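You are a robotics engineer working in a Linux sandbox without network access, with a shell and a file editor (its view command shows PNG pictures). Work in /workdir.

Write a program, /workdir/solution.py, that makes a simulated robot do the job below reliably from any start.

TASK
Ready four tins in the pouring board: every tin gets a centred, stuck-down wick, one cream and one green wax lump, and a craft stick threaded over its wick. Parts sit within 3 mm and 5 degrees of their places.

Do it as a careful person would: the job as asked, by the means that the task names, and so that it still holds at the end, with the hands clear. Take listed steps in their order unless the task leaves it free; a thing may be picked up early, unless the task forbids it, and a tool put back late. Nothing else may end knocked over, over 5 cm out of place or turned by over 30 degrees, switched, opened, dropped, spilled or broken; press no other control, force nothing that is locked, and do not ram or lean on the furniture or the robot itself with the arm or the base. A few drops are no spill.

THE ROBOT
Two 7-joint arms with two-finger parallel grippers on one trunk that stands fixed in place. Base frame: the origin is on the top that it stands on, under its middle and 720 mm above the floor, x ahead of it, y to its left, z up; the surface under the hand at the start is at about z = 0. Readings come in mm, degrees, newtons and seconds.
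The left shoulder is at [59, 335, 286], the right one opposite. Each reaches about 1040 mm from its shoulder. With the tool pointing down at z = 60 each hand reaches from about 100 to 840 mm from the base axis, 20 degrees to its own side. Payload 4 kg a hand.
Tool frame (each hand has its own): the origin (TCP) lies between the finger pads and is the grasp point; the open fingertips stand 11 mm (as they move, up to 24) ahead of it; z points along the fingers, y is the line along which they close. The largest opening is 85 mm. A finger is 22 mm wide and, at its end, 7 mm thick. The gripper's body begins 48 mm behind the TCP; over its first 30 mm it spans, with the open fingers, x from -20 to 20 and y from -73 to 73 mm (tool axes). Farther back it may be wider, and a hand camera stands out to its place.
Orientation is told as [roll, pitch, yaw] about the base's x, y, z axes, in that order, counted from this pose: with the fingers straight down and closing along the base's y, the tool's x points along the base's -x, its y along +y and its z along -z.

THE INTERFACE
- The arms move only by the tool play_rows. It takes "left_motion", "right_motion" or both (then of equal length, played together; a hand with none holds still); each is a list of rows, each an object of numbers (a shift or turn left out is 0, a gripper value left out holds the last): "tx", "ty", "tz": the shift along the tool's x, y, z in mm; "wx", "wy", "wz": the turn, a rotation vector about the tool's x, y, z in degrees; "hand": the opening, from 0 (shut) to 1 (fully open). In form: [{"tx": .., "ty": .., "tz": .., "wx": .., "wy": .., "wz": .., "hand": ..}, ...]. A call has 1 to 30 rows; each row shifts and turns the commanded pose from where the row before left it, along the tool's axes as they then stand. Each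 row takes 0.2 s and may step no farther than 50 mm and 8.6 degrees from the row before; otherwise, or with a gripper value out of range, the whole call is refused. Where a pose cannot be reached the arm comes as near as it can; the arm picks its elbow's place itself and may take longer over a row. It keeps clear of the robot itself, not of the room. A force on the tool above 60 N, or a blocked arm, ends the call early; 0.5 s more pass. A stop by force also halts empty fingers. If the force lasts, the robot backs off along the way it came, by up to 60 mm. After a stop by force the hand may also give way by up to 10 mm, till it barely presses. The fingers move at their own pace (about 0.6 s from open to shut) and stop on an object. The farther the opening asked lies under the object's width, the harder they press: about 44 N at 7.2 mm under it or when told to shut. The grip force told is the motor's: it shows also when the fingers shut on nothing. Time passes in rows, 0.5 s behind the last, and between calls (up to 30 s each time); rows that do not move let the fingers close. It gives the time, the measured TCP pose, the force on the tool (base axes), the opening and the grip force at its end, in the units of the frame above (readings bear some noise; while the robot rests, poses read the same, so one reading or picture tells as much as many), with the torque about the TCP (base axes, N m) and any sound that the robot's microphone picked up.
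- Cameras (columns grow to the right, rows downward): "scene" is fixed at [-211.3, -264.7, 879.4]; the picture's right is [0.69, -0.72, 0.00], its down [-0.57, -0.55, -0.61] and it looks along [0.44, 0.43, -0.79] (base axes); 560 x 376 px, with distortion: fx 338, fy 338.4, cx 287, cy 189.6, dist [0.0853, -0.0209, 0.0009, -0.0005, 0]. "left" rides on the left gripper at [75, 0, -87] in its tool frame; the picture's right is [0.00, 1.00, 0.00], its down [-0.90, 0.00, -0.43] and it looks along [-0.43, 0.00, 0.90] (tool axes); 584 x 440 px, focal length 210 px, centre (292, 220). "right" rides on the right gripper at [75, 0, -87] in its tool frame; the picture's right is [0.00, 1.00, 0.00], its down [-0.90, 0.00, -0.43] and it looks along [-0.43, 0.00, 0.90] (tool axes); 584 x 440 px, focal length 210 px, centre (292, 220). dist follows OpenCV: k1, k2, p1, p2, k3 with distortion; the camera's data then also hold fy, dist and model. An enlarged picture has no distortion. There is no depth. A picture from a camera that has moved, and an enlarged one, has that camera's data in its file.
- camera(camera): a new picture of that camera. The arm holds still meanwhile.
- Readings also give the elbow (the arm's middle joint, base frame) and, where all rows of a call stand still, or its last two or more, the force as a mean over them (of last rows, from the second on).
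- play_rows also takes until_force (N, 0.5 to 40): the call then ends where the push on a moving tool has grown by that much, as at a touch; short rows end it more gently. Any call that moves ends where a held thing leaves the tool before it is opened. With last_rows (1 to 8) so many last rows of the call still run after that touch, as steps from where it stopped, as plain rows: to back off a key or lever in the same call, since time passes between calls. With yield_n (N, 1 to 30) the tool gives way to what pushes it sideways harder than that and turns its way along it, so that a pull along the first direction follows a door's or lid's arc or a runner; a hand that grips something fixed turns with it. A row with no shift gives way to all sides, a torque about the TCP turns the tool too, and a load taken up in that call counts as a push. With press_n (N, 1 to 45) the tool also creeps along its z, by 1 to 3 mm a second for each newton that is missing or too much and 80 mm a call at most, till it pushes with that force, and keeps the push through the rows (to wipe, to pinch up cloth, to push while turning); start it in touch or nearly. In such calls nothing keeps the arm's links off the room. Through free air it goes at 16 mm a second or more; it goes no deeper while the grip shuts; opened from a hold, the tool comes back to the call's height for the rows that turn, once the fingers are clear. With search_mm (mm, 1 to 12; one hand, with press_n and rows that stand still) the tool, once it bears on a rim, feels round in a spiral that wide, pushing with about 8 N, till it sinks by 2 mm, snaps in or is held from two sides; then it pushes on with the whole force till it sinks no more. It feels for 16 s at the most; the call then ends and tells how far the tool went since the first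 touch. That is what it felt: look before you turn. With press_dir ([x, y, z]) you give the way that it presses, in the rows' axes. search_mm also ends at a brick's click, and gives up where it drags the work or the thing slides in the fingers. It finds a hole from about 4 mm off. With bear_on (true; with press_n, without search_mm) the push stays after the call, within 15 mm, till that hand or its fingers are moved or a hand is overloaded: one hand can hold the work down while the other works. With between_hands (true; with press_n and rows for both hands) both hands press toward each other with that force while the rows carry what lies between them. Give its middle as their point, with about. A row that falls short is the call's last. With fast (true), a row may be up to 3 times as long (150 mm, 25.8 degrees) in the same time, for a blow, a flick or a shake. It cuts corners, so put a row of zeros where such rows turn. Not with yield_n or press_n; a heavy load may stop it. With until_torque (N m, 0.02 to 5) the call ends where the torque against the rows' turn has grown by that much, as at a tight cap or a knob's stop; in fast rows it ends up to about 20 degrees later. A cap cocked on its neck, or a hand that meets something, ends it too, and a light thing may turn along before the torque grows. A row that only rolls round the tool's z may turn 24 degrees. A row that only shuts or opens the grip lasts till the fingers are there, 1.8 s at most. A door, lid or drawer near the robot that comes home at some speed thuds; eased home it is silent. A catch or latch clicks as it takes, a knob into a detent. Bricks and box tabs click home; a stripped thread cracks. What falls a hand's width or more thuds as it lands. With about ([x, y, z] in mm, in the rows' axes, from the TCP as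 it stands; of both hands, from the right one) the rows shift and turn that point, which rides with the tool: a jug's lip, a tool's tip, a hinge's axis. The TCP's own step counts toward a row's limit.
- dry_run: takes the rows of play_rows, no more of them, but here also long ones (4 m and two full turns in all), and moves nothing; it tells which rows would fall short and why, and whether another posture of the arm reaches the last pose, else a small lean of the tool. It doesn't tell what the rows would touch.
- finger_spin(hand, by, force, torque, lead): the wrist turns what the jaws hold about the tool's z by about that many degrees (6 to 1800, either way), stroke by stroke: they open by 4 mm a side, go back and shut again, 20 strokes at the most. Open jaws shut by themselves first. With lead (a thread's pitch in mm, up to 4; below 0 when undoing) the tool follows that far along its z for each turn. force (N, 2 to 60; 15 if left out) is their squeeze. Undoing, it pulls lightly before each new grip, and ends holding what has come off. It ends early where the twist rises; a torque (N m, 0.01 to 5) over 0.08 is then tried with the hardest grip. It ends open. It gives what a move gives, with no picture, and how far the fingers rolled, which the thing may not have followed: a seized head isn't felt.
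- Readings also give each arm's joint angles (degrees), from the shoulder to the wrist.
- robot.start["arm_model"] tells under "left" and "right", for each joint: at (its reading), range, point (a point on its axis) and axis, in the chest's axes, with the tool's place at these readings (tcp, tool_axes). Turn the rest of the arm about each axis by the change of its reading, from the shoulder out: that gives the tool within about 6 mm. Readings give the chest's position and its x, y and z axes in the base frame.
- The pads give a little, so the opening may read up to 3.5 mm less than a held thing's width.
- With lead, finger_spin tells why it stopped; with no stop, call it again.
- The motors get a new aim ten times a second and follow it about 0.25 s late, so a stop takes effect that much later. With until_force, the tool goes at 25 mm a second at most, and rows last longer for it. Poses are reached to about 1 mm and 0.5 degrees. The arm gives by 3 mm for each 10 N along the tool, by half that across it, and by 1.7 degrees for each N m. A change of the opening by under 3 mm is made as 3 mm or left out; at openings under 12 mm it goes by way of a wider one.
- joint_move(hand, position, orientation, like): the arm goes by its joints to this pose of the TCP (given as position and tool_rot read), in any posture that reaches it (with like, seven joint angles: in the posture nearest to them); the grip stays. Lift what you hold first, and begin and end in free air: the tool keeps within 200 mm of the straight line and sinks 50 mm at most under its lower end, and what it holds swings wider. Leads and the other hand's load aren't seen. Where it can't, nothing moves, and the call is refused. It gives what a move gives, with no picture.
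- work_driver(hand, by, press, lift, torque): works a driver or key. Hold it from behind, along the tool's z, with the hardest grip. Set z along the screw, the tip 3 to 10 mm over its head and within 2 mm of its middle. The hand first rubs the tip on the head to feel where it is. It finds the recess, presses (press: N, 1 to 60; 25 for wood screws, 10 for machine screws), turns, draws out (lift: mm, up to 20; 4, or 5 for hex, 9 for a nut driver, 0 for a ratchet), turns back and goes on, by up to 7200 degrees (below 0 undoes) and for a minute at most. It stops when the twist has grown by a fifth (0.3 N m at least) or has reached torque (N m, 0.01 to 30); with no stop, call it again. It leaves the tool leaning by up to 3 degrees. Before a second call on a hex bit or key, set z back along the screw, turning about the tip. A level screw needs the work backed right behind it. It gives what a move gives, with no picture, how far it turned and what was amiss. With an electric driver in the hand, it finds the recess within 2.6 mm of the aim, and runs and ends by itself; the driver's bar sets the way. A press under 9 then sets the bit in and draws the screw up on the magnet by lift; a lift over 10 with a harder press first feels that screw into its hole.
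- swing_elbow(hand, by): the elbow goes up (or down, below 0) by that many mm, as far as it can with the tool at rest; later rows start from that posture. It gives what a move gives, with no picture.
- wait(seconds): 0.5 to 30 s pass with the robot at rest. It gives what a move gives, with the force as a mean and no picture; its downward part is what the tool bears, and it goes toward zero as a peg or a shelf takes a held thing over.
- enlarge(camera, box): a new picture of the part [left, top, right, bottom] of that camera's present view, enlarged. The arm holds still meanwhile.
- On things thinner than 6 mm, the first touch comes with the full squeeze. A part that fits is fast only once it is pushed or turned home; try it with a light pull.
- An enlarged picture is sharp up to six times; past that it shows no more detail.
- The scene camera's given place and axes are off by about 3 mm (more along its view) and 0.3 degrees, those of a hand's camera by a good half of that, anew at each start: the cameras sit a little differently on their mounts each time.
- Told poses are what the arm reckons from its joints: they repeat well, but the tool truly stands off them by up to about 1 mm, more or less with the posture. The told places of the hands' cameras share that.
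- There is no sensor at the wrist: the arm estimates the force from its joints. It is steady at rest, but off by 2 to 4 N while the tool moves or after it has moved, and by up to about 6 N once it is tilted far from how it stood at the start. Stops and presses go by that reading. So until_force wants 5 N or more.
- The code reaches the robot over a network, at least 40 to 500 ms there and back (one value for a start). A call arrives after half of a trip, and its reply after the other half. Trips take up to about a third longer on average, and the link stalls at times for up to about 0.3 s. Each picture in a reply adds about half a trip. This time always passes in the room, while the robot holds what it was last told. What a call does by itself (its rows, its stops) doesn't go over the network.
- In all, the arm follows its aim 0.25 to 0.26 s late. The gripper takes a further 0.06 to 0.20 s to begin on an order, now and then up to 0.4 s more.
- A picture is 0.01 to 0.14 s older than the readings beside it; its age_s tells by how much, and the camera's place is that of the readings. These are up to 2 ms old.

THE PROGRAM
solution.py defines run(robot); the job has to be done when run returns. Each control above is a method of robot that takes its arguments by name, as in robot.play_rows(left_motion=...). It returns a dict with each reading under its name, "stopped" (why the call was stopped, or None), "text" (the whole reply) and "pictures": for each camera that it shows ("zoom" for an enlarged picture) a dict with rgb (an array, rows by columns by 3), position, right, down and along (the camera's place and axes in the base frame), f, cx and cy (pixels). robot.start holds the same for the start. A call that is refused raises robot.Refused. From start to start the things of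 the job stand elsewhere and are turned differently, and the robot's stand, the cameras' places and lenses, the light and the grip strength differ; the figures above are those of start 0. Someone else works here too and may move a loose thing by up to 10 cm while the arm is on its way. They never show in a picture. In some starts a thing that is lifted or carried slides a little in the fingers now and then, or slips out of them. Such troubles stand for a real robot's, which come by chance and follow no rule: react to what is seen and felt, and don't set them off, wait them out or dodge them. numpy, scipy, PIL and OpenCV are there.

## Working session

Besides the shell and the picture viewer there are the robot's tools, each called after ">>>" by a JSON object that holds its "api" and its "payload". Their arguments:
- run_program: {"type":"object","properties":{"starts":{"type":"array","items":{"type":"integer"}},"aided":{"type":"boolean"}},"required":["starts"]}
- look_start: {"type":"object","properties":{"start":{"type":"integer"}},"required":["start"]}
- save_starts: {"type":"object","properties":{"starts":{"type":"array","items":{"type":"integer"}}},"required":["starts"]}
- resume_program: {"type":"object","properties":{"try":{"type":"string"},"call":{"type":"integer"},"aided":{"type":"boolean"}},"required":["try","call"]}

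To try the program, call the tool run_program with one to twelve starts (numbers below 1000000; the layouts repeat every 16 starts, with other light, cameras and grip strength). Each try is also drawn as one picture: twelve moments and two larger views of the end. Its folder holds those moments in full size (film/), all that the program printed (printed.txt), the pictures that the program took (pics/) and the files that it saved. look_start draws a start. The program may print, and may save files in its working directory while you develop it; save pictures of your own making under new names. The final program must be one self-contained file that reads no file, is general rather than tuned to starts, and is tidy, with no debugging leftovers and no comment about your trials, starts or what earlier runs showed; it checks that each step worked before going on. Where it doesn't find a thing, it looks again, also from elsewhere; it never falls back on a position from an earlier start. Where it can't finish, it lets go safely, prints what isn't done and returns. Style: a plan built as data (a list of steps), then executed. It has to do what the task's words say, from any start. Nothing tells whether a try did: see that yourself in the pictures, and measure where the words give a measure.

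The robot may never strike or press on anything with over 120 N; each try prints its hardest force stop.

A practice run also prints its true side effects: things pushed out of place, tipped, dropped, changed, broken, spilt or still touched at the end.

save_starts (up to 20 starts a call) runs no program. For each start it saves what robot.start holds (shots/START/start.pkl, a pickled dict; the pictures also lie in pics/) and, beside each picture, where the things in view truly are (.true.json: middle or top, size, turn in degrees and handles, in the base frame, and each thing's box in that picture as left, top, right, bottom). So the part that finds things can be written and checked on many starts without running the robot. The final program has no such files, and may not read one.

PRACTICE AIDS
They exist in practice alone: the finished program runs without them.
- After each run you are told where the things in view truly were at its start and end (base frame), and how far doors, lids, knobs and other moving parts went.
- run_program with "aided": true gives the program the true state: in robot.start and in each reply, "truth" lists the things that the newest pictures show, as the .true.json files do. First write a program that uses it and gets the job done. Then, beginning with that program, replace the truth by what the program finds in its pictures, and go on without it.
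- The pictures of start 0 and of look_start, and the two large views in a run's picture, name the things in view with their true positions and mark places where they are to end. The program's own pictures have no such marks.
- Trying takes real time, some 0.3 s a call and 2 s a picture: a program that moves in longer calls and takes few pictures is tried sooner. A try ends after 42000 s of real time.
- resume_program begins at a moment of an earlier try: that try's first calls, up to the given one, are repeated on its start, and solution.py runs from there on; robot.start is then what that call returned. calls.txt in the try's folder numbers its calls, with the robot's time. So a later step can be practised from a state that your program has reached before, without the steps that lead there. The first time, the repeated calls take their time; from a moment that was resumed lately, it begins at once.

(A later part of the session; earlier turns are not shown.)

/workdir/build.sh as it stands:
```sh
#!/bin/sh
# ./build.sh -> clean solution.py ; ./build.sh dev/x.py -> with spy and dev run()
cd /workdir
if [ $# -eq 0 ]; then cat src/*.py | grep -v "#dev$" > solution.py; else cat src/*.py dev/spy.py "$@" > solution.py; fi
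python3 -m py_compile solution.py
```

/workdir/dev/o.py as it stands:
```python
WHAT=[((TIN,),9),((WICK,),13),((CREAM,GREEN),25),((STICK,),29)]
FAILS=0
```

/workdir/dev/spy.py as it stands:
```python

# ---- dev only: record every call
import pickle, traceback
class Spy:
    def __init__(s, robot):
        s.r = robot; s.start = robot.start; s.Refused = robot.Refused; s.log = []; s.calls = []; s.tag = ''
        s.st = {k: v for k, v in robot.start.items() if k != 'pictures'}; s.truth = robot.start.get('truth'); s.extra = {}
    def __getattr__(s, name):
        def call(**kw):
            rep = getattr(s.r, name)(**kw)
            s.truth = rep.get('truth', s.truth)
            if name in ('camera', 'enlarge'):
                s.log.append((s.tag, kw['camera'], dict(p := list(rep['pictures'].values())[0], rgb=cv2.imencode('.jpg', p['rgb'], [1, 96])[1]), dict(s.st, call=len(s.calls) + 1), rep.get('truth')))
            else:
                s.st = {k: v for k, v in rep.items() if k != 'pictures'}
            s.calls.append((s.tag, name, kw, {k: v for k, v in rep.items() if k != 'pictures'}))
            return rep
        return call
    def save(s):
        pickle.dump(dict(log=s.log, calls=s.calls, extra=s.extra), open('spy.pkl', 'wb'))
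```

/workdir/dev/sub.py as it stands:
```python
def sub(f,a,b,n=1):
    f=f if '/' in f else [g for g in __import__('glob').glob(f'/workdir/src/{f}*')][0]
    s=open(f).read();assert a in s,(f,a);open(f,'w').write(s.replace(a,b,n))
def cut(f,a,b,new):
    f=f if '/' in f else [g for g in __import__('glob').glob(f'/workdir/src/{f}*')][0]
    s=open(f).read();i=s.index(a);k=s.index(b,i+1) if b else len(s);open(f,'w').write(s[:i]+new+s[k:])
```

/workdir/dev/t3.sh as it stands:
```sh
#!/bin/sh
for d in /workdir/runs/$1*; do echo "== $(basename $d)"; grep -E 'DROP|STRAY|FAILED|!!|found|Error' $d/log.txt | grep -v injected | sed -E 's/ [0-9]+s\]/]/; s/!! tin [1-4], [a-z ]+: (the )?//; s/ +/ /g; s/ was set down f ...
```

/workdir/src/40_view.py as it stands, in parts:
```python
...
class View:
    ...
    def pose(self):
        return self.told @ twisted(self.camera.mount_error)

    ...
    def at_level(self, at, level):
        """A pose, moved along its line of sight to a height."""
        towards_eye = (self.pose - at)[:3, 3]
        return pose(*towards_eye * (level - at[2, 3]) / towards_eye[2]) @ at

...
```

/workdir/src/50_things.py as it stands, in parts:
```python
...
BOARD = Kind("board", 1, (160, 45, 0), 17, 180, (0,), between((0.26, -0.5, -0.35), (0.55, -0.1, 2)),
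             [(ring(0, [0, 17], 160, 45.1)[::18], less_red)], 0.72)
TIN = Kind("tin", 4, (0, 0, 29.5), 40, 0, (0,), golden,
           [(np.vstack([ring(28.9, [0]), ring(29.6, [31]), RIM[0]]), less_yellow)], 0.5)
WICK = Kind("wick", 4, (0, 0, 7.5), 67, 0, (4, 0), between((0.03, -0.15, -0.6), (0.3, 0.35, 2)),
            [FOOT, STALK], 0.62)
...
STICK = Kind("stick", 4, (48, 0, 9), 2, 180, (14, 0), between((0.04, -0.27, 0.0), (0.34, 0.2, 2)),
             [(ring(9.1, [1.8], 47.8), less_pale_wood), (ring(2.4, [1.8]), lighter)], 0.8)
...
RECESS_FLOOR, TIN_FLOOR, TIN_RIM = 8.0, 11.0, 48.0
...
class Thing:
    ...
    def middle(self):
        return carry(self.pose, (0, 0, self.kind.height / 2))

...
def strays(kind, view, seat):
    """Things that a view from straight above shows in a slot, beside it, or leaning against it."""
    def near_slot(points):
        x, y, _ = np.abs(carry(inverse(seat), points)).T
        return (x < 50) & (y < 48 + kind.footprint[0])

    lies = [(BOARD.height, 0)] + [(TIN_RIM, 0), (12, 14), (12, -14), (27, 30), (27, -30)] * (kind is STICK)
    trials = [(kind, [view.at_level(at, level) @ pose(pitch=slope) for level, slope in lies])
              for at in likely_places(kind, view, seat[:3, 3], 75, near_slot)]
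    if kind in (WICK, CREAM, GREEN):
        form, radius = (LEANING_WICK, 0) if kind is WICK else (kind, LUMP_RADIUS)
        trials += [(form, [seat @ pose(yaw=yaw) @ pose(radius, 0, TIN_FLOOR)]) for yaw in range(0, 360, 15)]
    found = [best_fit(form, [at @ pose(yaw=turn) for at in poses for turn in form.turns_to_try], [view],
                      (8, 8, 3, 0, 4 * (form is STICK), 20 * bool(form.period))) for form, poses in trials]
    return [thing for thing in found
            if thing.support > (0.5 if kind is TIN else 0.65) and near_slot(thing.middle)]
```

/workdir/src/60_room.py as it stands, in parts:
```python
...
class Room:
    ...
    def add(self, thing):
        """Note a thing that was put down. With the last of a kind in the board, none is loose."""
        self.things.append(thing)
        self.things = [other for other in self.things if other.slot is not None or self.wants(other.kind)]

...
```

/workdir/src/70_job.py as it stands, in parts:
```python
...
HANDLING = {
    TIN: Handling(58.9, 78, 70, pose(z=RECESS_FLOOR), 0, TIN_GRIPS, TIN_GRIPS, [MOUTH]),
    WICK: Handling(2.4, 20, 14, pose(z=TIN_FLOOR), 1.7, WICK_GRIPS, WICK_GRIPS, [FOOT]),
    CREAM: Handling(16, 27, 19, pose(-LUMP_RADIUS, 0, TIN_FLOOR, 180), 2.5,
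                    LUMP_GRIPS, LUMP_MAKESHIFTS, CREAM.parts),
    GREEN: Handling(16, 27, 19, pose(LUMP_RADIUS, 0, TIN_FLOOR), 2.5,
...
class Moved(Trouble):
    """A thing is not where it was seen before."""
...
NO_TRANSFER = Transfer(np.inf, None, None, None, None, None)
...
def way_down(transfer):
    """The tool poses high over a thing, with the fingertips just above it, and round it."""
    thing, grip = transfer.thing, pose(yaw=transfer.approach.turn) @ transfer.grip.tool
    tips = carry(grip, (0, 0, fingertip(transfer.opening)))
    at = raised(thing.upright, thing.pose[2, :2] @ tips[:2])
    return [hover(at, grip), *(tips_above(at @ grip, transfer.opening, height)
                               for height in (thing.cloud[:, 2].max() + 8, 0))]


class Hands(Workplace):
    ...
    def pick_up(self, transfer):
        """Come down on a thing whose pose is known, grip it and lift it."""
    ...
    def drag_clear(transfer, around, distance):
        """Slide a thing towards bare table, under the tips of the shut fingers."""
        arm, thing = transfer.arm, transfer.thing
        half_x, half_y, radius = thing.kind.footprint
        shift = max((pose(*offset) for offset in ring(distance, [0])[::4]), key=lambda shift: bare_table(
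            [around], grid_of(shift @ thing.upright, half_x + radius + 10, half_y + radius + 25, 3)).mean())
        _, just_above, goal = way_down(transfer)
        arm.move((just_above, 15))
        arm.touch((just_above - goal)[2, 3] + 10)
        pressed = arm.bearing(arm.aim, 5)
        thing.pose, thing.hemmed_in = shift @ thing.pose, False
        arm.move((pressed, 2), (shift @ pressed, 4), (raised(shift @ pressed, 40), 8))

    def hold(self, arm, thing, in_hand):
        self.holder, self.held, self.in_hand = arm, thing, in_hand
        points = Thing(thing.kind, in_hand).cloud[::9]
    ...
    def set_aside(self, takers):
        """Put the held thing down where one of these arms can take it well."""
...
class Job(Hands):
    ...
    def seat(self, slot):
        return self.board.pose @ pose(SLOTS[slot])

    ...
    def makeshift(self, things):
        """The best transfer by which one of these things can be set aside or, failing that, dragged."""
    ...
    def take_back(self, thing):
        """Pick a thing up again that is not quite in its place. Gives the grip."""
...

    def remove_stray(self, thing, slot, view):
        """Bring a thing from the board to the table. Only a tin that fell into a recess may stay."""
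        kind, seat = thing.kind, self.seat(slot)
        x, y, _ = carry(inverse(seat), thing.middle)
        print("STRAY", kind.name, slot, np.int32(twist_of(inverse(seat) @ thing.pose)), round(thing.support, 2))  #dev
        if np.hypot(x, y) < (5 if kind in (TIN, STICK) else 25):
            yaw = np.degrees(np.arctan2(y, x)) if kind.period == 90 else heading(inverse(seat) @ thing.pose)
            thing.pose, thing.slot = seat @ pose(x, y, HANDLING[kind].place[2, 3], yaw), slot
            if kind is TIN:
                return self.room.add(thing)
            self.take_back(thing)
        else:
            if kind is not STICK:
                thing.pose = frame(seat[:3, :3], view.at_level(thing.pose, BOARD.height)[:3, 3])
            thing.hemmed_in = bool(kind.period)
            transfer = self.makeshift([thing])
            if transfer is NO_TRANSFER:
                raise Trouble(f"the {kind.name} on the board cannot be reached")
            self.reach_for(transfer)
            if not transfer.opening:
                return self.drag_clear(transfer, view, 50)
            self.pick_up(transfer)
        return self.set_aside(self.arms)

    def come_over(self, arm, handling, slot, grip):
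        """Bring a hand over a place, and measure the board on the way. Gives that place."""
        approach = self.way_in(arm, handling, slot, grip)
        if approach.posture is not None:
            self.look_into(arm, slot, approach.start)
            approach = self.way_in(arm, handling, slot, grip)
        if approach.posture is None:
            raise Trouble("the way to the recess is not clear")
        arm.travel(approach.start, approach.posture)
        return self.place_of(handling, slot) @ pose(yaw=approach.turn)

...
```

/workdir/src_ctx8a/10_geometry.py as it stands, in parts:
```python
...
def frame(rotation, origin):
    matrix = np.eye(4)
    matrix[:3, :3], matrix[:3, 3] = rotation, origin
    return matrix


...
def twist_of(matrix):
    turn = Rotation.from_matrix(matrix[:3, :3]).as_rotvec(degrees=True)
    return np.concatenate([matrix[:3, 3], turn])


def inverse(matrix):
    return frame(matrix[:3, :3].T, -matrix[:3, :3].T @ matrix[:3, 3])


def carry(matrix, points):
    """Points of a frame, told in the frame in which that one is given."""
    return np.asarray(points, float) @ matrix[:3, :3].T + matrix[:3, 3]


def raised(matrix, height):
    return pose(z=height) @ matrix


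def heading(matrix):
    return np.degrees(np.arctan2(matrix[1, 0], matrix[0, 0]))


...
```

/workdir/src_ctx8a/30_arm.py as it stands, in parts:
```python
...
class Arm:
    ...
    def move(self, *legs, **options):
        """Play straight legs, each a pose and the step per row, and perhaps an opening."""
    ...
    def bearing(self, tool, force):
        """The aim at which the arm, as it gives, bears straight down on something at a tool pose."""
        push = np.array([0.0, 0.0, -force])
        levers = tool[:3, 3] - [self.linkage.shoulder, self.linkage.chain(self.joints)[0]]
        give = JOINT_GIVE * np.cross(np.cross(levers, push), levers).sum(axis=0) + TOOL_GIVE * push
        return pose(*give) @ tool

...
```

View /workdir/pics/m.png

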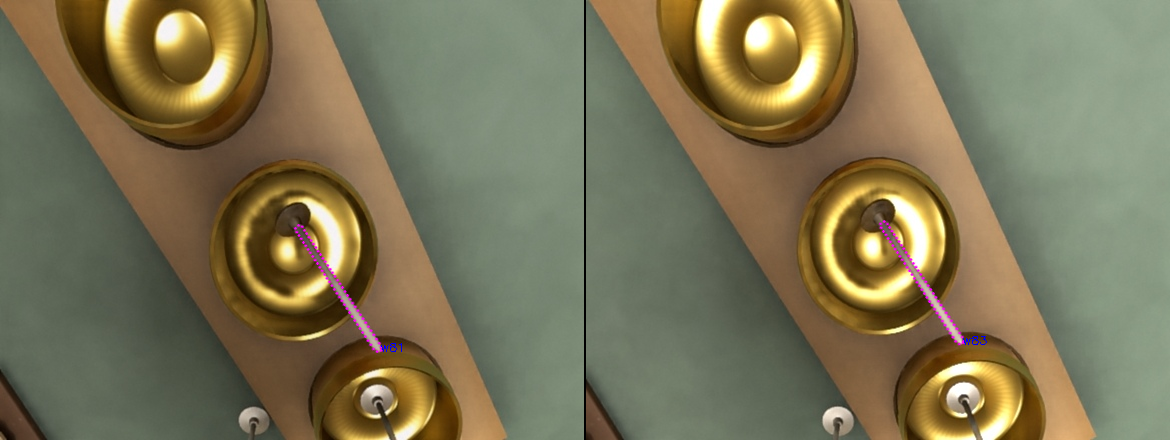

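```bash
cd /workdir && python3 - <<'E'
exec(open('dev/sub.py').read())
sub('50','''        trials += [(form, [seat @ pose(yaw=yaw) @ pose(radius, 0, TIN_FLOOR)]) for yaw in range(0, 360, 15)]
''','''        trials += [(form, [seat @ pose(yaw=yaw) @ pose(radius, aside, TIN_FLOOR)])
                   for yaw in range(0, 360, 15) for aside in ((0, -7, 7) if kind is WICK else [0])]
''')
sub('70','''        pressed = arm.bearing(arm.aim, 5)
        thing.pose, thing.hemmed_in = shift @ thing.pose, False
        arm.move((pressed, 2), (shift @ pressed, 4), (raised(shift @ pressed, 40), 8))
''','''        thing.pose, thing.hemmed_in = shift @ thing.pose, False
        arm.move((shift @ arm.aim, 2), press_n=8, press_dir=(-arm.aim[2, :3]).tolist())
        arm.aim = arm.tool
        arm.move((raised(arm.aim, 40), 8))
''')
sub('70','''            thing.hemmed_in = bool(kind.period)
''','''            thing.hemmed_in = bool(kind.period)
''')
E
```

```text
(no output)
```

```bash
cd /workdir && ./build.sh dev/full.py dev/onboard.py dev/o.py
```

```text
(no output)
```

>>> {"api": "run_program", "payload": {"starts": [225,231,235,237,239,238], "aided": true}}

```text
start 225: the program ran to its end; ended at 1020 s after 566 calls; force stops 0; side effects: none; picture: runs/054_start225/film.png
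truly, at the start (base frame, mm): pouring board middle [393.0, 220.0, 9.0], turned -30.0 degrees; small gold tin middle [798.0, 402.0, 20.0], turned -14.0 degrees; sticky-footed wick middle [205.0, 207.0, 37.0], turned -72.0 degrees; soy wax lump middle [424.0, 455.0, 9.0], turned -88.0 degrees; green wax lump middle [600.0, 423.0, 9.0], turned -163.0 degrees; drilled craft stick middle [324.0, 69.0, 15.0], turned -129.0 degrees; small gold tin middle [612.0, 534.0, 20.0], turned -9.0 degrees; sticky-footed wick middle [162.0, 193.0, 37.0], turned -72.0 degrees; soy wax lump middle [587.0, 687.0, 9.0], turned -123.0 degrees; green wax lump middle [713.0, 527.0, 15.0], turned 174.0 degrees; drilled craft stick middle [294.0, 32.0, 15.0], turned -129.0 degrees; small gold tin middle [616.0, 307.0, 20.0], turned -87.0 degrees; sticky-footed wick middle [118.0, 179.0, 37.0], turned -72.0 degrees; soy wax lump middle [493.0, 536.0, 9.0], turned -170.0 degrees; green wax lump middle [767.0, 513.0, 15.0], turned -26.0 degrees; drilled craft stick middle [263.0, -5.0, 15.0], turned -129.0 degrees
truly, at the end (base frame, mm): pouring board middle [393.0, 220.0, 9.0], turned -30.0 degrees; small gold tin middle [294.0, 277.0, 28.0], turned -164.0 degrees; sticky-footed wick middle [360.0, 239.0, 45.0], turned -34.0 degrees; soy wax lump middle [424.0, 455.0, 9.0], turned -88.0 degrees; green wax lump middle [600.0, 423.0, 9.0], turned -163.0 degrees; drilled craft stick middle [324.0, 69.0, 15.0], turned -129.0 degrees; small gold tin middle [360.0, 239.0, 28.0], turned -99.0 degrees; sticky-footed wick middle [492.0, 164.0, 44.0], turned 42.0 degrees; drilled craft stick middle [294.0, 32.0, 15.0], turned -129.0 degrees; small gold tin middle [425.0, 201.0, 28.0], turned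 -132.0 degrees; sticky-footed wick middle [294.0, 278.0, 44.0], turned 116.0 degrees; soy wax lump middle [493.0, 536.0, 9.0], turned -170.0 degrees; green wax lump middle [767.0, 513.0, 15.0], turned -26.0 degrees; drilled craft stick middle [263.0, -5.0, 15.0], turned -129.0 degrees; small gold tin middle [492.0, 163.0, 28.0], turned -92.0 degrees; sticky-footed wick middle [426.0, 200.0, 44.0], turned -101.0 degrees

start 231: the program ran to its end; ended at 1520 s after 840 calls; force stops 1, the hardest at 60 N; side effects: none; picture: runs/054_start231/film.png
truly, at the start (base frame, mm): pouring board middle [514.0, 52.0, 9.0], turned -37.0 degrees; small gold tin middle [400.0, 418.0, 20.0], turned 170.0 degrees; sticky-footed wick middle [204.0, 274.0, 37.0], turned -59.0 degrees; soy wax lump middle [464.0, 347.0, 9.0], turned 37.0 degrees; green wax lump middle [699.0, 423.0, 9.0], turned -132.0 degrees; drilled craft stick middle [280.0, 136.0, 15.0], turned -140.0 degrees; small gold tin middle [657.0, 239.0, 20.0], turned -72.0 degrees; sticky-footed wick middle [164.0, 250.0, 37.0], turned -59.0 degrees; soy wax lump middle [687.0, 488.0, 9.0], turned 38.0 degrees; green wax lump middle [643.0, 433.0, 9.0], turned -175.0 degrees; drilled craft stick middle [243.0, 105.0, 15.0], turned -140.0 degrees; small gold tin middle [535.0, 363.0, 20.0], turned -139.0 degrees; sticky-footed wick middle [125.0, 226.0, 37.0], turned -59.0 degrees; soy wax lump middle [510.0, 479.0, 9.0], turned -49.0 degrees; green wax lump middle [529.0, 172.0, 9.0], turned -151.0 degrees; drilled craft stick middle [206.0, 74.0, 15.0], turned -140.0 degrees
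truly, at the end (base frame, mm): pouring board middle [515.0, 54.0, 9.0], turned -37.0 degrees; small gold tin middle [485.0, 77.0, 28.0], turned 88.0 degrees; sticky-footed wick middle [606.0, -15.0, 45.0], turned 9.0 degrees; soy wax lump middle [559.0, 21.0, 20.0], turned -127.0 degrees; green wax lump middle [472.0, 88.0, 20.0], turned -127.0 degrees; drilled craft stick middle [486.0, 77.0, 49.0], turned 143.0 degrees; small gold tin middle [606.0, -15.0, 28.0], turned -139.0 degrees; sticky-footed wick middle [545.0, 31.0, 45.0], turned 20.0 degrees; soy wax lump middle [438.0, 113.0, 20.0], turned -38.0 degrees; drilled craft stick middle [606.0, -15.0, 49.0], turned -38.0 degrees; small gold tin middle [545.0, 31.0, 28.0], turned 153.0 degrees; sticky-footed wick middle [485.0, 77.0, 45.0], turned 41.0 degrees; soy wax lump middle [499.0, 67.0, 20.0], turned -127.0 degrees; drilled craft stick middle [425.0, 123.0, 49.0], turned -37.0 degrees; small gold tin middle [424.0, 123.0, 28.0], turned 96.0 degrees; sticky-footed wick middle [424.0, 122.0, 45.0], turned 35.0 degrees

start 235: the program ran to its end; ended at 1774 s after 997 calls; force stops 0; side effects: none; picture: runs/054_start235/film.png
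truly, at the start (base frame, mm): pouring board middle [278.0, 37.0, 9.0], turned -5.0 degrees; small gold tin middle [287.0, 257.0, 20.0], turned 129.0 degrees; sticky-footed wick middle [204.0, -136.0, 37.0], turned -24.0 degrees; soy wax lump middle [6.0, 397.0, 9.0], turned 82.0 degrees; green wax lump middle [265.0, 326.0, 9.0], turned 25.0 degrees; drilled craft stick middle [440.0, -108.0, 15.0], turned -117.0 degrees; small gold tin middle [49.0, 208.0, 20.0], turned -166.0 degrees; sticky-footed wick middle [185.0, -178.0, 37.0], turned -24.0 degrees; soy wax lump middle [176.0, 402.0, 9.0], turned 82.0 degrees; green wax lump middle [261.0, 448.0, 9.0], turned -167.0 degrees; drilled craft stick middle [418.0, -150.0, 15.0], turned -117.0 degrees; small gold tin middle [17.0, 498.0, 20.0], turned 26.0 degrees; sticky-footed wick middle [166.0, -220.0, 37.0], turned -24.0 degrees; soy wax lump middle [382.0, 629.0, 9.0], turned -127.0 degrees; green wax lump middle [403.0, 298.0, 9.0], turned -173.0 degrees; drilled craft stick middle [396.0, -193.0, 15.0], turned -117.0 degrees
truly, at the end (base frame, mm): pouring board middle [278.0, 37.0, 9.0], turned -5.0 degrees; small gold tin middle [240.0, 40.0, 28.0], turned 140.0 degrees; sticky-footed wick middle [161.0, 47.0, 45.0], turned -44.0 degrees; green wax lump middle [409.0, 26.0, 19.0], turned -4.0 degrees; drilled craft stick middle [316.0, 33.0, 49.0], turned 175.0 degrees; small gold tin middle [391.0, 27.0, 28.0], turned -65.0 degrees; green wax lump middle [333.0, 32.0, 19.0], turned -5.0 degrees; drilled craft stick middle [159.0, 48.0, 49.0], turned 26.0 degrees; small gold tin middle [316.0, 33.0, 28.0], turned -39.0 degrees; drilled craft stick middle [356.0, 4.0, 26.0], turned -44.0 degrees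; small gold tin middle [164.0, 46.0, 28.0], turned -51.0 degrees; drilled craft stick middle [240.0, 40.0, 49.0], turned -5.0 degrees; stick board middle [407.0, -171.0, 7.0], turned -117.0 degrees

start 237: the program ran to its end; ended at 721 s after 467 calls; force stops 1, the hardest at 60 N; side effects: none; picture: runs/054_start237/film.png
truly, at the start (base frame, mm): pouring board middle [427.0, 279.0, 9.0], turned -18.0 degrees; small gold tin middle [66.0, 669.0, 20.0], turned -115.0 degrees; sticky-footed wick middle [244.0, 102.0, 37.0], turned -20.0 degrees; soy wax lump middle [99.0, 494.0, 9.0], turned 105.0 degrees; green wax lump middle [454.0, 854.0, 9.0], turned 22.0 degrees; drilled craft stick middle [367.0, 49.0, 15.0], turned -72.0 degrees; small gold tin middle [175.0, 326.0, 20.0], turned -52.0 degrees; sticky-footed wick middle [228.0, 59.0, 37.0], turned -20.0 degrees; soy wax lump middle [321.0, 713.0, 15.0], turned -128.0 degrees; green wax lump middle [322.0, 579.0, 9.0], turned 88.0 degrees; drilled craft stick middle [381.0, 3.0, 15.0], turned -72.0 degrees; small gold tin middle [439.0, 506.0, 20.0], turned -20.0 degrees; sticky-footed wick middle [212.0, 16.0, 37.0], turned -20.0 degrees; soy wax lump middle [351.0, 438.0, 9.0], turned -13.0 degrees; green wax lump middle [353.0, 475.0, 9.0], turned -51.0 degrees; drilled craft stick middle [396.0, -43.0, 15.0], turned -72.0 degrees
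truly, at the end (base frame, mm): pouring board middle [427.0, 279.0, 9.0], turned -18.0 degrees; small gold tin middle [391.0, 290.0, 28.0], turned 63.0 degrees; sticky-footed wick middle [535.0, 244.0, 44.0], turned 140.0 degrees; soy wax lump middle [99.0, 494.0, 9.0], turned 105.0 degrees; green wax lump middle [454.0, 854.0, 9.0], turned 22.0 degrees; drilled craft stick middle [367.0, 49.0, 15.0], turned -72.0 degrees; small gold tin middle [535.0, 244.0, 28.0], turned -101.0 degrees; sticky-footed wick middle [318.0, 314.0, 44.0], turned 84.0 degrees; soy wax lump middle [321.0, 713.0, 15.0], turned -128.0 degrees; green wax lump middle [322.0, 579.0, 9.0], turned 88.0 degrees; drilled craft stick middle [381.0, 3.0, 15.0], turned -72.0 degrees; small gold tin middle [319.0, 314.0, 28.0], turned -23.0 degrees; sticky-footed wick middle [463.0, 267.0, 45.0], turned -46.0 degrees; soy wax lump middle [351.0, 438.0, 9.0], turned -13.0 degrees; green wax lump middle [353.0, 475.0, 9.0], turned -51.0 degrees; drilled craft stick middle [396.0, -43.0, 15.0], turned -72.0 degrees

start 239: the program ran to its end; ended at 1755 s after 1094 calls; force stops 0; side effects: none; picture: runs/054_start239/film.png
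truly, at the start (base frame, mm): pouring board middle [403.0, 174.0, 9.0], turned -55.0 degrees; small gold tin middle [506.0, 292.0, 20.0], turned -78.0 degrees; sticky-footed wick middle [209.0, 212.0, 37.0], turned -45.0 degrees; green wax lump middle [553.0, 368.0, 9.0], turned 48.0 degrees; drilled craft stick middle [312.0, 45.0, 15.0], turned -124.0 degrees; small gold tin middle [261.0, 395.0, 20.0], turned -25.0 degrees; sticky-footed wick middle [176.0, 180.0, 37.0], turned -45.0 degrees; soy wax lump middle [863.0, 486.0, 9.0], turned 67.0 degrees; green wax lump middle [300.0, 483.0, 9.0], turned 70.0 degrees; drilled craft stick middle [285.0, 5.0, 15.0], turned -124.0 degrees; small gold tin middle [653.0, 324.0, 20.0], turned -163.0 degrees; soy wax lump middle [843.0, 617.0, 9.0], turned -99.0 degrees; green wax lump middle [684.0, 405.0, 9.0], turned 154.0 degrees; drilled craft stick middle [258.0, -35.0, 15.0], turned -124.0 degrees; small gold tin middle [552.0, 526.0, 20.0], turned 143.0 degrees; soy wax lump middle [811.0, 396.0, 9.0], turned 138.0 degrees
truly, at the end (base frame, mm): pouring board middle [403.0, 174.0, 9.0], turned -55.0 degrees; small gold tin middle [338.0, 267.0, 28.0], turned -104.0 degrees; sticky-footed wick middle [339.0, 266.0, 45.0], turned -58.0 degrees; soy wax lump middle [329.0, 281.0, 20.0], turned 34.0 degrees; green wax lump middle [348.0, 253.0, 20.0], turned -145.0 degrees; drilled craft stick middle [328.0, 114.0, 19.0], turned -179.0 degrees; small gold tin middle [467.0, 80.0, 28.0], turned -110.0 degrees; sticky-footed wick middle [382.0, 205.0, 45.0], turned -59.0 degrees; soy wax lump middle [415.0, 156.0, 20.0], turned -55.0 degrees; drilled craft stick middle [339.0, 266.0, 49.0], turned -55.0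 degrees; small gold tin middle [381.0, 205.0, 28.0], turned -173.0 degrees; sticky-footed wick middle [425.0, 142.0, 45.0], turned -110.0 degrees; soy wax lump middle [458.0, 94.0, 19.0], turned 125.0 degrees; green wax lump middle [434.0, 128.0, 20.0], turned 125.0 degrees; drilled craft stick middle [426.0, 143.0, 49.0], turned -56.0 degrees; small gold tin middle [424.0, 142.0, 28.0], turned 88.0 degrees

start 238: the program ran to its end; ended at 1620 s after 995 calls; force stops 0; side effects: none; picture: runs/054_start238/film.png
truly, at the start (base frame, mm): pouring board middle [503.0, 130.0, 9.0], turned -57.0 degrees; small gold tin middle [683.0, 431.0, 20.0], turned -147.0 degrees; sticky-footed wick middle [254.0, 219.0, 37.0], turned -65.0 degrees; soy wax lump middle [440.0, 609.0, 9.0], turned 99.0 degrees; green wax lump middle [742.0, 565.0, 15.0], turned 173.0 degrees; drilled craft stick middle [331.0, 23.0, 15.0], turned -149.0 degrees; small gold tin middle [412.0, 409.0, 20.0], turned 137.0 degrees; sticky-footed wick middle [213.0, 200.0, 37.0], turned -65.0 degrees; soy wax lump middle [678.0, 161.0, 9.0], turned -81.0 degrees; green wax lump middle [613.0, 614.0, 9.0], turned -64.0 degrees; drilled craft stick middle [289.0, -2.0, 15.0], turned -149.0 degrees; small gold tin middle [474.0, 539.0, 20.0], turned 120.0 degrees; sticky-footed wick middle [171.0, 180.0, 37.0], turned -65.0 degrees; soy wax lump middle [871.0, 557.0, 15.0], turned -76.0 degrees; green wax lump middle [581.0, 460.0, 9.0], turned 43.0 degrees; drilled craft stick middle [248.0, -26.0, 15.0], turned -149.0 degrees
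truly, at the end (base frame, mm): pouring board middle [507.0, 131.0, 9.0], turned -57.0 degrees; small gold tin middle [486.0, 163.0, 28.0], turned 142.0 degrees; drilled craft stick middle [331.0, 23.0, 15.0], turned -149.0 degrees; small gold tin middle [444.0, 226.0, 28.0], turned 95.0 degrees; drilled craft stick middle [289.0, -2.0, 15.0], turned -149.0 degrees; small gold tin middle [528.0, 99.0, 28.0], turned 19.0 degrees; drilled craft stick middle [248.0, -26.0, 15.0], turned -149.0 degrees; small gold tin middle [570.0, 35.0, 28.0], turned -96.0 degrees; sticky-footed wick middle [570.0, 34.0, 44.0], turned 73.0 degrees; soy wax lump middle [561.0, 49.0, 19.0], turned 125.0 degrees; green wax lump middle [549.0, 68.0, 51.0], turned 118.0 degrees; drilled craft stick middle [207.0, -51.0, 15.0], turned -149.0 degrees; stick board middle [269.0, -14.0, 7.0], turned -149.0 degrees; wick plate middle [193.0, 190.0, 2.0], turned -155.0 degrees
```

```bash
cd /workdir && dev/t3.sh 054 1500
```

```text
== 054_start225
[39] found [199] DROP wick 0 0.09 [([16,56,34],0)] [251] DROP wick 1 0.94 [([-60,56,34],0),([-10,6,37],52)] [255] STRAY wick 1 [ 3 1 11 0 0 158] 0.99 [293] wick NW [324] found [343] DROP wick 2 0.7 [([-2,-38,51],0)] [347] STRAY wick 2 [ -1 -37 18 0 0 -150] 0.91 [389] wick NL [403] fingers missed the wick [409] something stands too near the wick [421] fingers missed the wick [442] wick NL [451] wick NL [458] something stands too near the wick [466] wick NL [476] wick NL [484] something stands too near the wick [509] wick relay [527] DROP wick 3 0.18 [([71,-19,34],0)] [543] found 

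== 054_start231
[43] found [518] DROP stick 0 0.08 [([23,-64,13],14)] [520] STRAY stick 0 [ 22 -63 12 11 6 -119] 0.97 [531] STRAY stick 0 [ 23 -70 12 11 6 -120] 0.99 [539] STRAY stick 1 [ -45 -75 15 12 6 -127] 0.97 [544] left arm was stopped: stopped in row 20 (left hand): the force on the tool [548] STRAY stick 0 [ 47 -82 10 7 2 -136] 0.91 [595] DROP stick 1 -0.44 [([-2,67,28],29)] [599] STRAY stick 1 [ -2 66 25 -22 -20 -88] 0.95 [605] left arm fell short [615] STRAY stick 1 [ -1 70 22 -18 -20 -80] 0.95 [620] left arm fell short [630] STRAY stick 1 [ 9 82 13 -5 -9 -65] 0.98 [674] found [681] stick NL [702] DROP stick 2 0.64 [([-9,63,13],13)] [704] STRAY stick 1 [ 11 83 14 -4 -6 -62] 0.78 [712] STRAY stick 2 [19 80 9 -1 6 31] 0.95 [722] STRAY stick 1 [ 8 93 10 -2 -3 -60] 0.9 [722] stick on the board cannot be reached [729] STRAY stick 1 [ 8 93 9 -2 -3 -60] 0.89 [729] stick on the board cannot be reached [751] stick relay [795] DROP stick 3 0.48 [([18,69,1],0)] [799] STRAY stick 3 [ 17 68 4 0 -2 -20] 0.97 [816] found 

== 054_start235
[45] found [315] cream NW [332] cream relay [378] cream relay [446] found [450] cream NL [467] cream relay [640] DROP stick 0 0.58 [([-42,-73,1],0)] [642] STRAY stick 0 [-40 -70 8 8 -2 145] 0.91 [653] STRAY stick 0 [-42 -76 9 8 -2 145] 0.92 [664] STRAY stick 0 [-46 -83 8 8 -2 145] 0.92 [712] DROP stick 1 0.58 [([-125,-91,1],0),([-5,-69,12],13)] [714] STRAY stick 0 [-46 -87 8 -3 0 150] 0.89 [723] STRAY stick 1 [ -5 -69 11 11 -6 117] 0.96 [734] STRAY stick 0 [-49 -93 9 8 -2 146] 0.93 [744] STRAY stick 1 [ -6 -72 10 10 -5 120] 1.0 [755] STRAY stick 0 [-47 -94 8 -4 1 150] 0.89 [764] STRAY stick 1 [ -6 -77 10 10 -4 124] 1.0 [798] found [817] DROP stick 2 0.63 [([43,-25,26],90)] [854] stick relay [997] found [997] no stick was found [997] FAILED tin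 4,stick 

== 054_start237
[44] found [85] left arm was stopped: stopped in row 9 (left hand): the force on the tool p [214] DROP wick 0 0.02 [([34,108,4],95)] [266] DROP wick 1 0.19 [([-42,109,4],95),([38,64,34],0)] [317] found [334] DROP wick 2 -0.32 [([-54,54,34],0)] [373] wick relay [413] DROP wick 3 0.13 [([38,62,34],0)] [444] found 

== 054_start238
[95] found [185] tin jammed [372] DROP cream 0 0.9 [([12,-1,20],7)] [374] STRAY cream 0 [13 -1 6 0 0 84] 0.81 [429] DROP cream 1 0.85 [] [433] STRAY cream 1 [14 -7 13 0 0 45] 0.66 [450] cream NL [491] cream relay [510] DROP cream 2 0.45 [] [516] STRAY cream 3 [-24 -35 9 0 0 84] 0.73 [521] left arm fell short [527] STRAY cream 2 [ 46 -52 12 0 0 91] 1.0 [559] cream relay [586] found [590] cream NL [601] cream was drawn clear for a better grip [632] cream relay [652] DROP cream 3 0.92 [] [656] STRAY cream 3 [15 5 13 0 0 25] 0.79 [674] cream NL [691] cream relay [736] DROP green 0 -0.12 [] [783] DROP green 1 1.14 [([16,3,19],0)] [787] STRAY green 1 [16 3 4 0 0 -5] 0.95 [855] DROP green 2 1.17 [([13,-1,20],7)] [861] STRAY green 2 [14 0 7 0 0 76] 1.0 [929] found [933] green NL [950] green relay [971] DROP green 3 0.46 [] [975] STRAY green 2 [35 1 36 0 0 85] 0.74 [975] green on the board cannot be reached [977] STRAY green 3 [-39 1 35 0 0 87] 0.93 [977] green on the board cannot be reached [981] STRAY green 2 [40 1 33 0 0 85] 0.75 [981] green on the board cannot be reached [983] STRAY green 3 [-39 1 31 0 0 86] 0.76 [983] green on the board cannot be reached [987] STRAY green 2 [40 1 34 0 0 86] 0.75 [987] green on the board cannot be reached [989] STRAY green 3 [-39 1 34 0 0 86] 0.94 [989] green on the board cannot be reached [989] FAILED tin 4,green 

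== 054_start239
[38] found [311] cream relay [353] cream relay [397] cream relay [558] DROP stick 0 1.11 [] [560] STRAY stick 0 [ 2 0 48 0 0 89] 0.98 [615] DROP stick 1 0.51 [([-11,-73,12],12)] [619] STRAY stick 1 [-10 -72 13 11 -8 106] 0.97 [632] STRAY stick 1 [-14 -76 11 11 -6 110] 1.0 [644] STRAY stick 1 [-24 -83 11 10 -6 116] 1.0 [693] DROP stick 2 -0.14 [([-1,-86,13],6),([-109,-94,1],0)] [695] STRAY stick 0 [ 37 -84 11 0 0 131] 0.72 [706] STRAY stick 2 [ 0 -82 17 5 -5 91] 0.88 [725] STRAY stick 0 [ 17 -95 12 1 0 132] 0.83 [730] left arm fell short [906] found [1094] found [1094] no stick was found [1094] FAILED tin 4,stick 
```

```bash
cd /workdir && grep -H -B3 -A3 "stick was drawn clear" runs/0[45]*/log.txt | grep -E "measure|drawn|not where" | sed -E 's/runs\///; s/\/log.txt//; s/ +/ /g' | cut -c1-120 | head -60
```

```text
040_start104-[1177 3259s] measure 2 True 1 [4, 57] [ 344.1 -259.1 9.8 -2.4 -10.9 41.6] [94 98 7] 
040_start104-[1187 3274s] measure 2 True 1 [15, 106] [423.6 6.5 0. 0. 0. 15.5] [ 97 100 64] 
040_start104:[1190 3283s] !! tin 1, stick: the stick was drawn clear for a better grip
040_start104-[1199 3298s] measure 2 True 1 [13, 99] [429.5 -16.5 -0. 0. 0. 14.2] [99 98 21] 
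043_start135-[1078 2574s] measure 2 True 1 [14, 99] [269.7 78.8 14. 0. 0. 127.9] [98 96 52] 
043_start135-[1090 2593s] measure 2 True 1 [32, 104] [266.1 76.4 14. 0. 0. 128.2] [100 100 49] 
043_start135:[1093 2601s] !! tin 4, stick: the stick was drawn clear for a better grip
043_start135-[1110 2619s] measure 2 True 1 [8, 61] [273.5 65.4 11.1 13.3 -5.2 127.6] [96 95 11] 
044_start138-[730 1214s] measure 2 True 1 [13, 106] [359.3 -2.6 0. 0. 0. 22.7] [100 100 23] 
044_start138-[741 1229s] measure 2 True 1 [8, 98] [359.3 -2.6 0. 0. 0. 22.7] [100 100 28] 
044_start138:[744 1237s] !! tin 4, stick: the stick was drawn clear for a better grip
044_start138-[753 1249s] measure 2 True 1 [14, 101] [334.8 6.6 0. 0. 0. 22.7] [100 100 34] 
050_start227-[1081 1806s] measure 2 True 1 [9, 60] [309.7 31.7 12.2 10.6 -8. 64.5] [94 95 12] 
050_start227-[1092 1820s] measure 2 True 1 [15, 79] [310.1 31.8 12.2 9.5 -8.2 64.5] [ 99 100 14] 
050_start227:[1095 1829s] !! tin 3, stick: the stick was drawn clear for a better grip
050_start227-[1101 1835s] !! tin 3, stick: the stick is not where it was seen
050_start227-[1108 1842s] measure 2 True 1 [9, 55] [309.9 31.8 12.1 9.9 -8.5 64.4] [96 95 8] 
050_start227-[1116 1851s] measure 2 True 1 [10, 58] [310. 31.6 12.1 10.1 -8.2 64.4] [94 95 10] 
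050_start227-[1126 1865s] measure 2 True 1 [16, 80] [310.1 31.8 12. 9.4 -8.1 64.4] [ 99 100 14] 
050_start227:[1129 1873s] !! tin 3, stick: the stick was drawn clear for a better grip
050_start227-[1135 1879s] !! tin 3, stick: the stick is not where it was seen
050_start227-[1142 1886s] measure 2 True 1 [9, 54] [309.9 31.9 12. 9.9 -8.3 64.4] [95 95 11] 
050_start227-[1150 1895s] measure 2 True 1 [9, 56] [310. 31.7 12.4 10.7 -8.4 64.4] [94 95 12] 
050_start227-[1160 1909s] measure 2 True 1 [14, 78] [310.3 31.6 23. 0. 0. 64.4] [ 85 100 134] 
050_start227:[1163 1917s] !! tin 3, stick: the stick was drawn clear for a better grip
050_start227-[1169 1923s] !! tin 4, stick: the stick is not where it was seen
050_start227-[1184 1939s] measure 2 True 1 [10, 57] [309.7 31.7 11.9 10.1 -8.2 64.4] [95 95 9] 
050_start227-[1195 1953s] measure 2 True 1 [15, 67] [309.8 31.7 12.2 9.6 -8.2 64.6] [ 98 100 29] 
050_start227:[1198 1962s] !! tin 4, stick: the stick was drawn clear for a better grip
050_start227-[1204 1968s] !! tin 4, stick: the stick is not where it was seen
050_start227-[1211 1974s] measure 2 True 1 [9, 57] [309.8 32. 12.3 9.8 -8.6 64.3] [96 95 12] 
050_start227-[1219 1984s] measure 2 True 1 [7, 66] [309.8 31.7 11.4 8.3 -8.6 64.3] [97 96 3] 
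050_start227-[1229 1997s] measure 2 True 1 [15, 78] [309.8 31.8 12.3 9.6 -8.7 64.4] [ 98 100 12] 
050_start227:[1232 2005s] !! tin 4, stick: the stick was drawn clear for a better grip
050_start227-[1238 2011s] !! tin 4, stick: the stick is not where it was seen
050_start227-[1245 2018s] measure 2 True 1 [9, 58] [309.7 31.8 12.2 9.8 -8.7 64.3] [95 94 9] 
050_start227-[1253 2027s] measure 2 True 1 [9, 55] [309.6 31.8 12.3 10.6 -8.2 64.4] [94 94 12] 
050_start227-[1264 2041s] measure 2 True 1 [16, 71] [309.8 31.7 12.5 9.3 -8.5 64.5] [ 98 100 29] 
050_start227:[1267 2050s] !! tin 4, stick: the stick was drawn clear for a better grip
050_start227-[1273 2055s] !! tin 4, stick: the stick is not where it was seen
050_start227-[1280 2062s] measure 2 True 1 [9, 58] [309.9 31.8 12.3 9.9 -8.6 64.3] [95 94 8] 
050_start227-[1288 2071s] measure 2 True 1 [9, 61] [309.7 31.7 11.8 10. -8. 64.5] [96 95 14] 
050_start227-[1298 2084s] measure 2 True 1 [15, 77] [310. 31.5 22.7 0. 0. 64.3] [ 85 100 124] 
050_start227:[1301 2093s] !! tin 4, stick: the stick was drawn clear for a better grip
050_start231-[666 1118s] measure 2 True 1 [9, 50] [645.9 55. 11.5 -5.4 9. 40.9] [87 72 8] 
050_start231:[669 1128s] !! tin 3, stick: the stick was drawn clear for a better grip
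050_start231-[675 1136s] measure 1 False 1 [2, 14] [508.2 132.8 14. 0. 0. 31.7] [ 7 12 184] 
050_start231-[675 1136s] !! tin 3, stick: the stick is not where it was seen
050_start231-[679 1142s] measure 1 False 1 [9, 50] [669.5 76.6 11.5 -5.4 9. 40.9] [ 48 62 214] 
050_start231-[860 1492s] measure 2 True 1 [12, 55] [645.9 55.1 12.3 -5.7 9.3 40.9] [ 99 100 12] 
050_start231-[872 1510s] measure 2 True 1 [12, 55] [648.6 52.8 12. -6.3 9. 41.1] [83 65 16] 
050_start231:[875 1519s] !! tin 3, stick: the stick was drawn clear for a better grip
050_start231-[881 1526s] measure 1 False 1 [12, 55] [672.2 74.4 12. -6.3 9. 41.1] [ 47 49 224] 
050_start231-[881 1526s] !! tin 3, stick: the stick is not where it was seen
050_start231-[1061 1907s] measure 2 True 1 [10, 48] [648.8 52.6 12.2 -6.2 8.8 41.1] [94 94 16] 
050_start231-[1073 1925s] measure 2 True 1 [10, 48] [653.1 49.2 10.9 0.7 10.9 36.3] [73 57 52] 
050_start231:[1076 1934s] !! tin 4, stick: the stick was drawn clear for a better grip
050_start231-[1082 1941s] measure 1 False 1 [10, 48] [676.7 70.8 10.9 0.7 10.9 36.3] [ 48 52 220] 
050_start231-[1082 1941s] !! tin 4, stick: the stick is not where it was seen
050_start231-[1260 2300s] measure 1 False 1 [3, 15] [517.6 140. 14. 0. 0. 30.3] [8 8 9] TRUE
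```

```bash
cd /workdir && python3 - <<'E'
exec(open('dev/sub.py').read())
sub('70','''        thing.pose, thing.hemmed_in = shift @ thing.pose, False
        arm.move((shift @ arm.aim, 2), press_n=8, press_dir=(-arm.aim[2, :3]).tolist())
        arm.aim = arm.tool
        arm.move((raised(arm.aim, 40), 8))
''','''        pressed = arm.bearing(arm.aim, 5)
        thing.pose, thing.hemmed_in = shift @ thing.pose, False
        arm.move((pressed, 2), (shift @ pressed, 4), (raised(shift @ pressed, 40), 8))
''')
sub('70','''            if kind is not STICK:
                thing.pose = frame(seat[:3, :3], view.at_level(thing.pose, BOARD.height)[:3, 3])
            thing.hemmed_in = bool(kind.period)
''','''            if kind is STICK:  # however it leans, it passes between fingers that stand on the table
                thing.pose = pose(*thing.middle[:2], 0, heading(thing.pose))
            else:
                thing.pose = frame(seat[:3, :3], view.at_level(thing.pose, BOARD.height)[:3, 3])
            thing.hemmed_in = kind.period == 90
''')
sub('70','''    at = raised(thing.upright, thing.pose[2, :2] @ tips[:2])
''','''    at = raised(thing.upright, thing.pose[2, :2] @ tips[:2] - 4 * (thing.askew and thing.kind is STICK))
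''')
E
./build.sh dev/full.py dev/onboard.py dev/o.py
```

```text
(no output)
```

```bash
cd /workdir && python3 - <<'E'
exec(open('dev/sub.py').read())
cut('70','''    def remove_stray(self''','''    def come_over(''','''    def remove_stray(self, thing, slot, view):
        """Bring a thing from the board to the table. Only a tin that fell into a recess may stay."""
        kind, seat = thing.kind, self.seat(slot)
        x, y, _ = carry(inverse(seat), thing.middle)
        print("STRAY", kind.name, slot, np.int32(twist_of(inverse(seat) @ thing.pose)), round(thing.support, 2))  #dev
        if np.hypot(x, y) < (5 if kind in (TIN, STICK) else 25):
            yaw = np.degrees(np.arctan2(y, x)) if kind.period == 90 else heading(inverse(seat) @ thing.pose)
            thing.pose, thing.slot = seat @ pose(x, y, HANDLING[kind].place[2, 3], yaw), slot
            if kind is TIN:
                return self.room.add(thing)
            self.take_back(thing)
            return self.set_aside(self.arms)
        if kind is STICK:
            thing.askew = True
            self.room.add(thing)
        else:
            thing.pose = frame(seat[:3, :3], view.at_level(thing.pose, BOARD.height)[:3, 3])
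            thing.hemmed_in = bool(kind.period)
        transfer = self.makeshift([thing])
        if transfer is NO_TRANSFER:
            raise Moved(f"the {kind.name} on the board cannot be reached")
        (self.close_in if kind is STICK else self.reach_for)(transfer)
        if not transfer.opening:
            return self.drag_clear(transfer, view, 50)
        self.pick_up(transfer)
        return self.set_aside(self.arms)

''')
E
grep -c "def come_over" src/70_job.py; ./build.sh dev/full.py dev/onboard.py dev/o.py
```

```text
1
```

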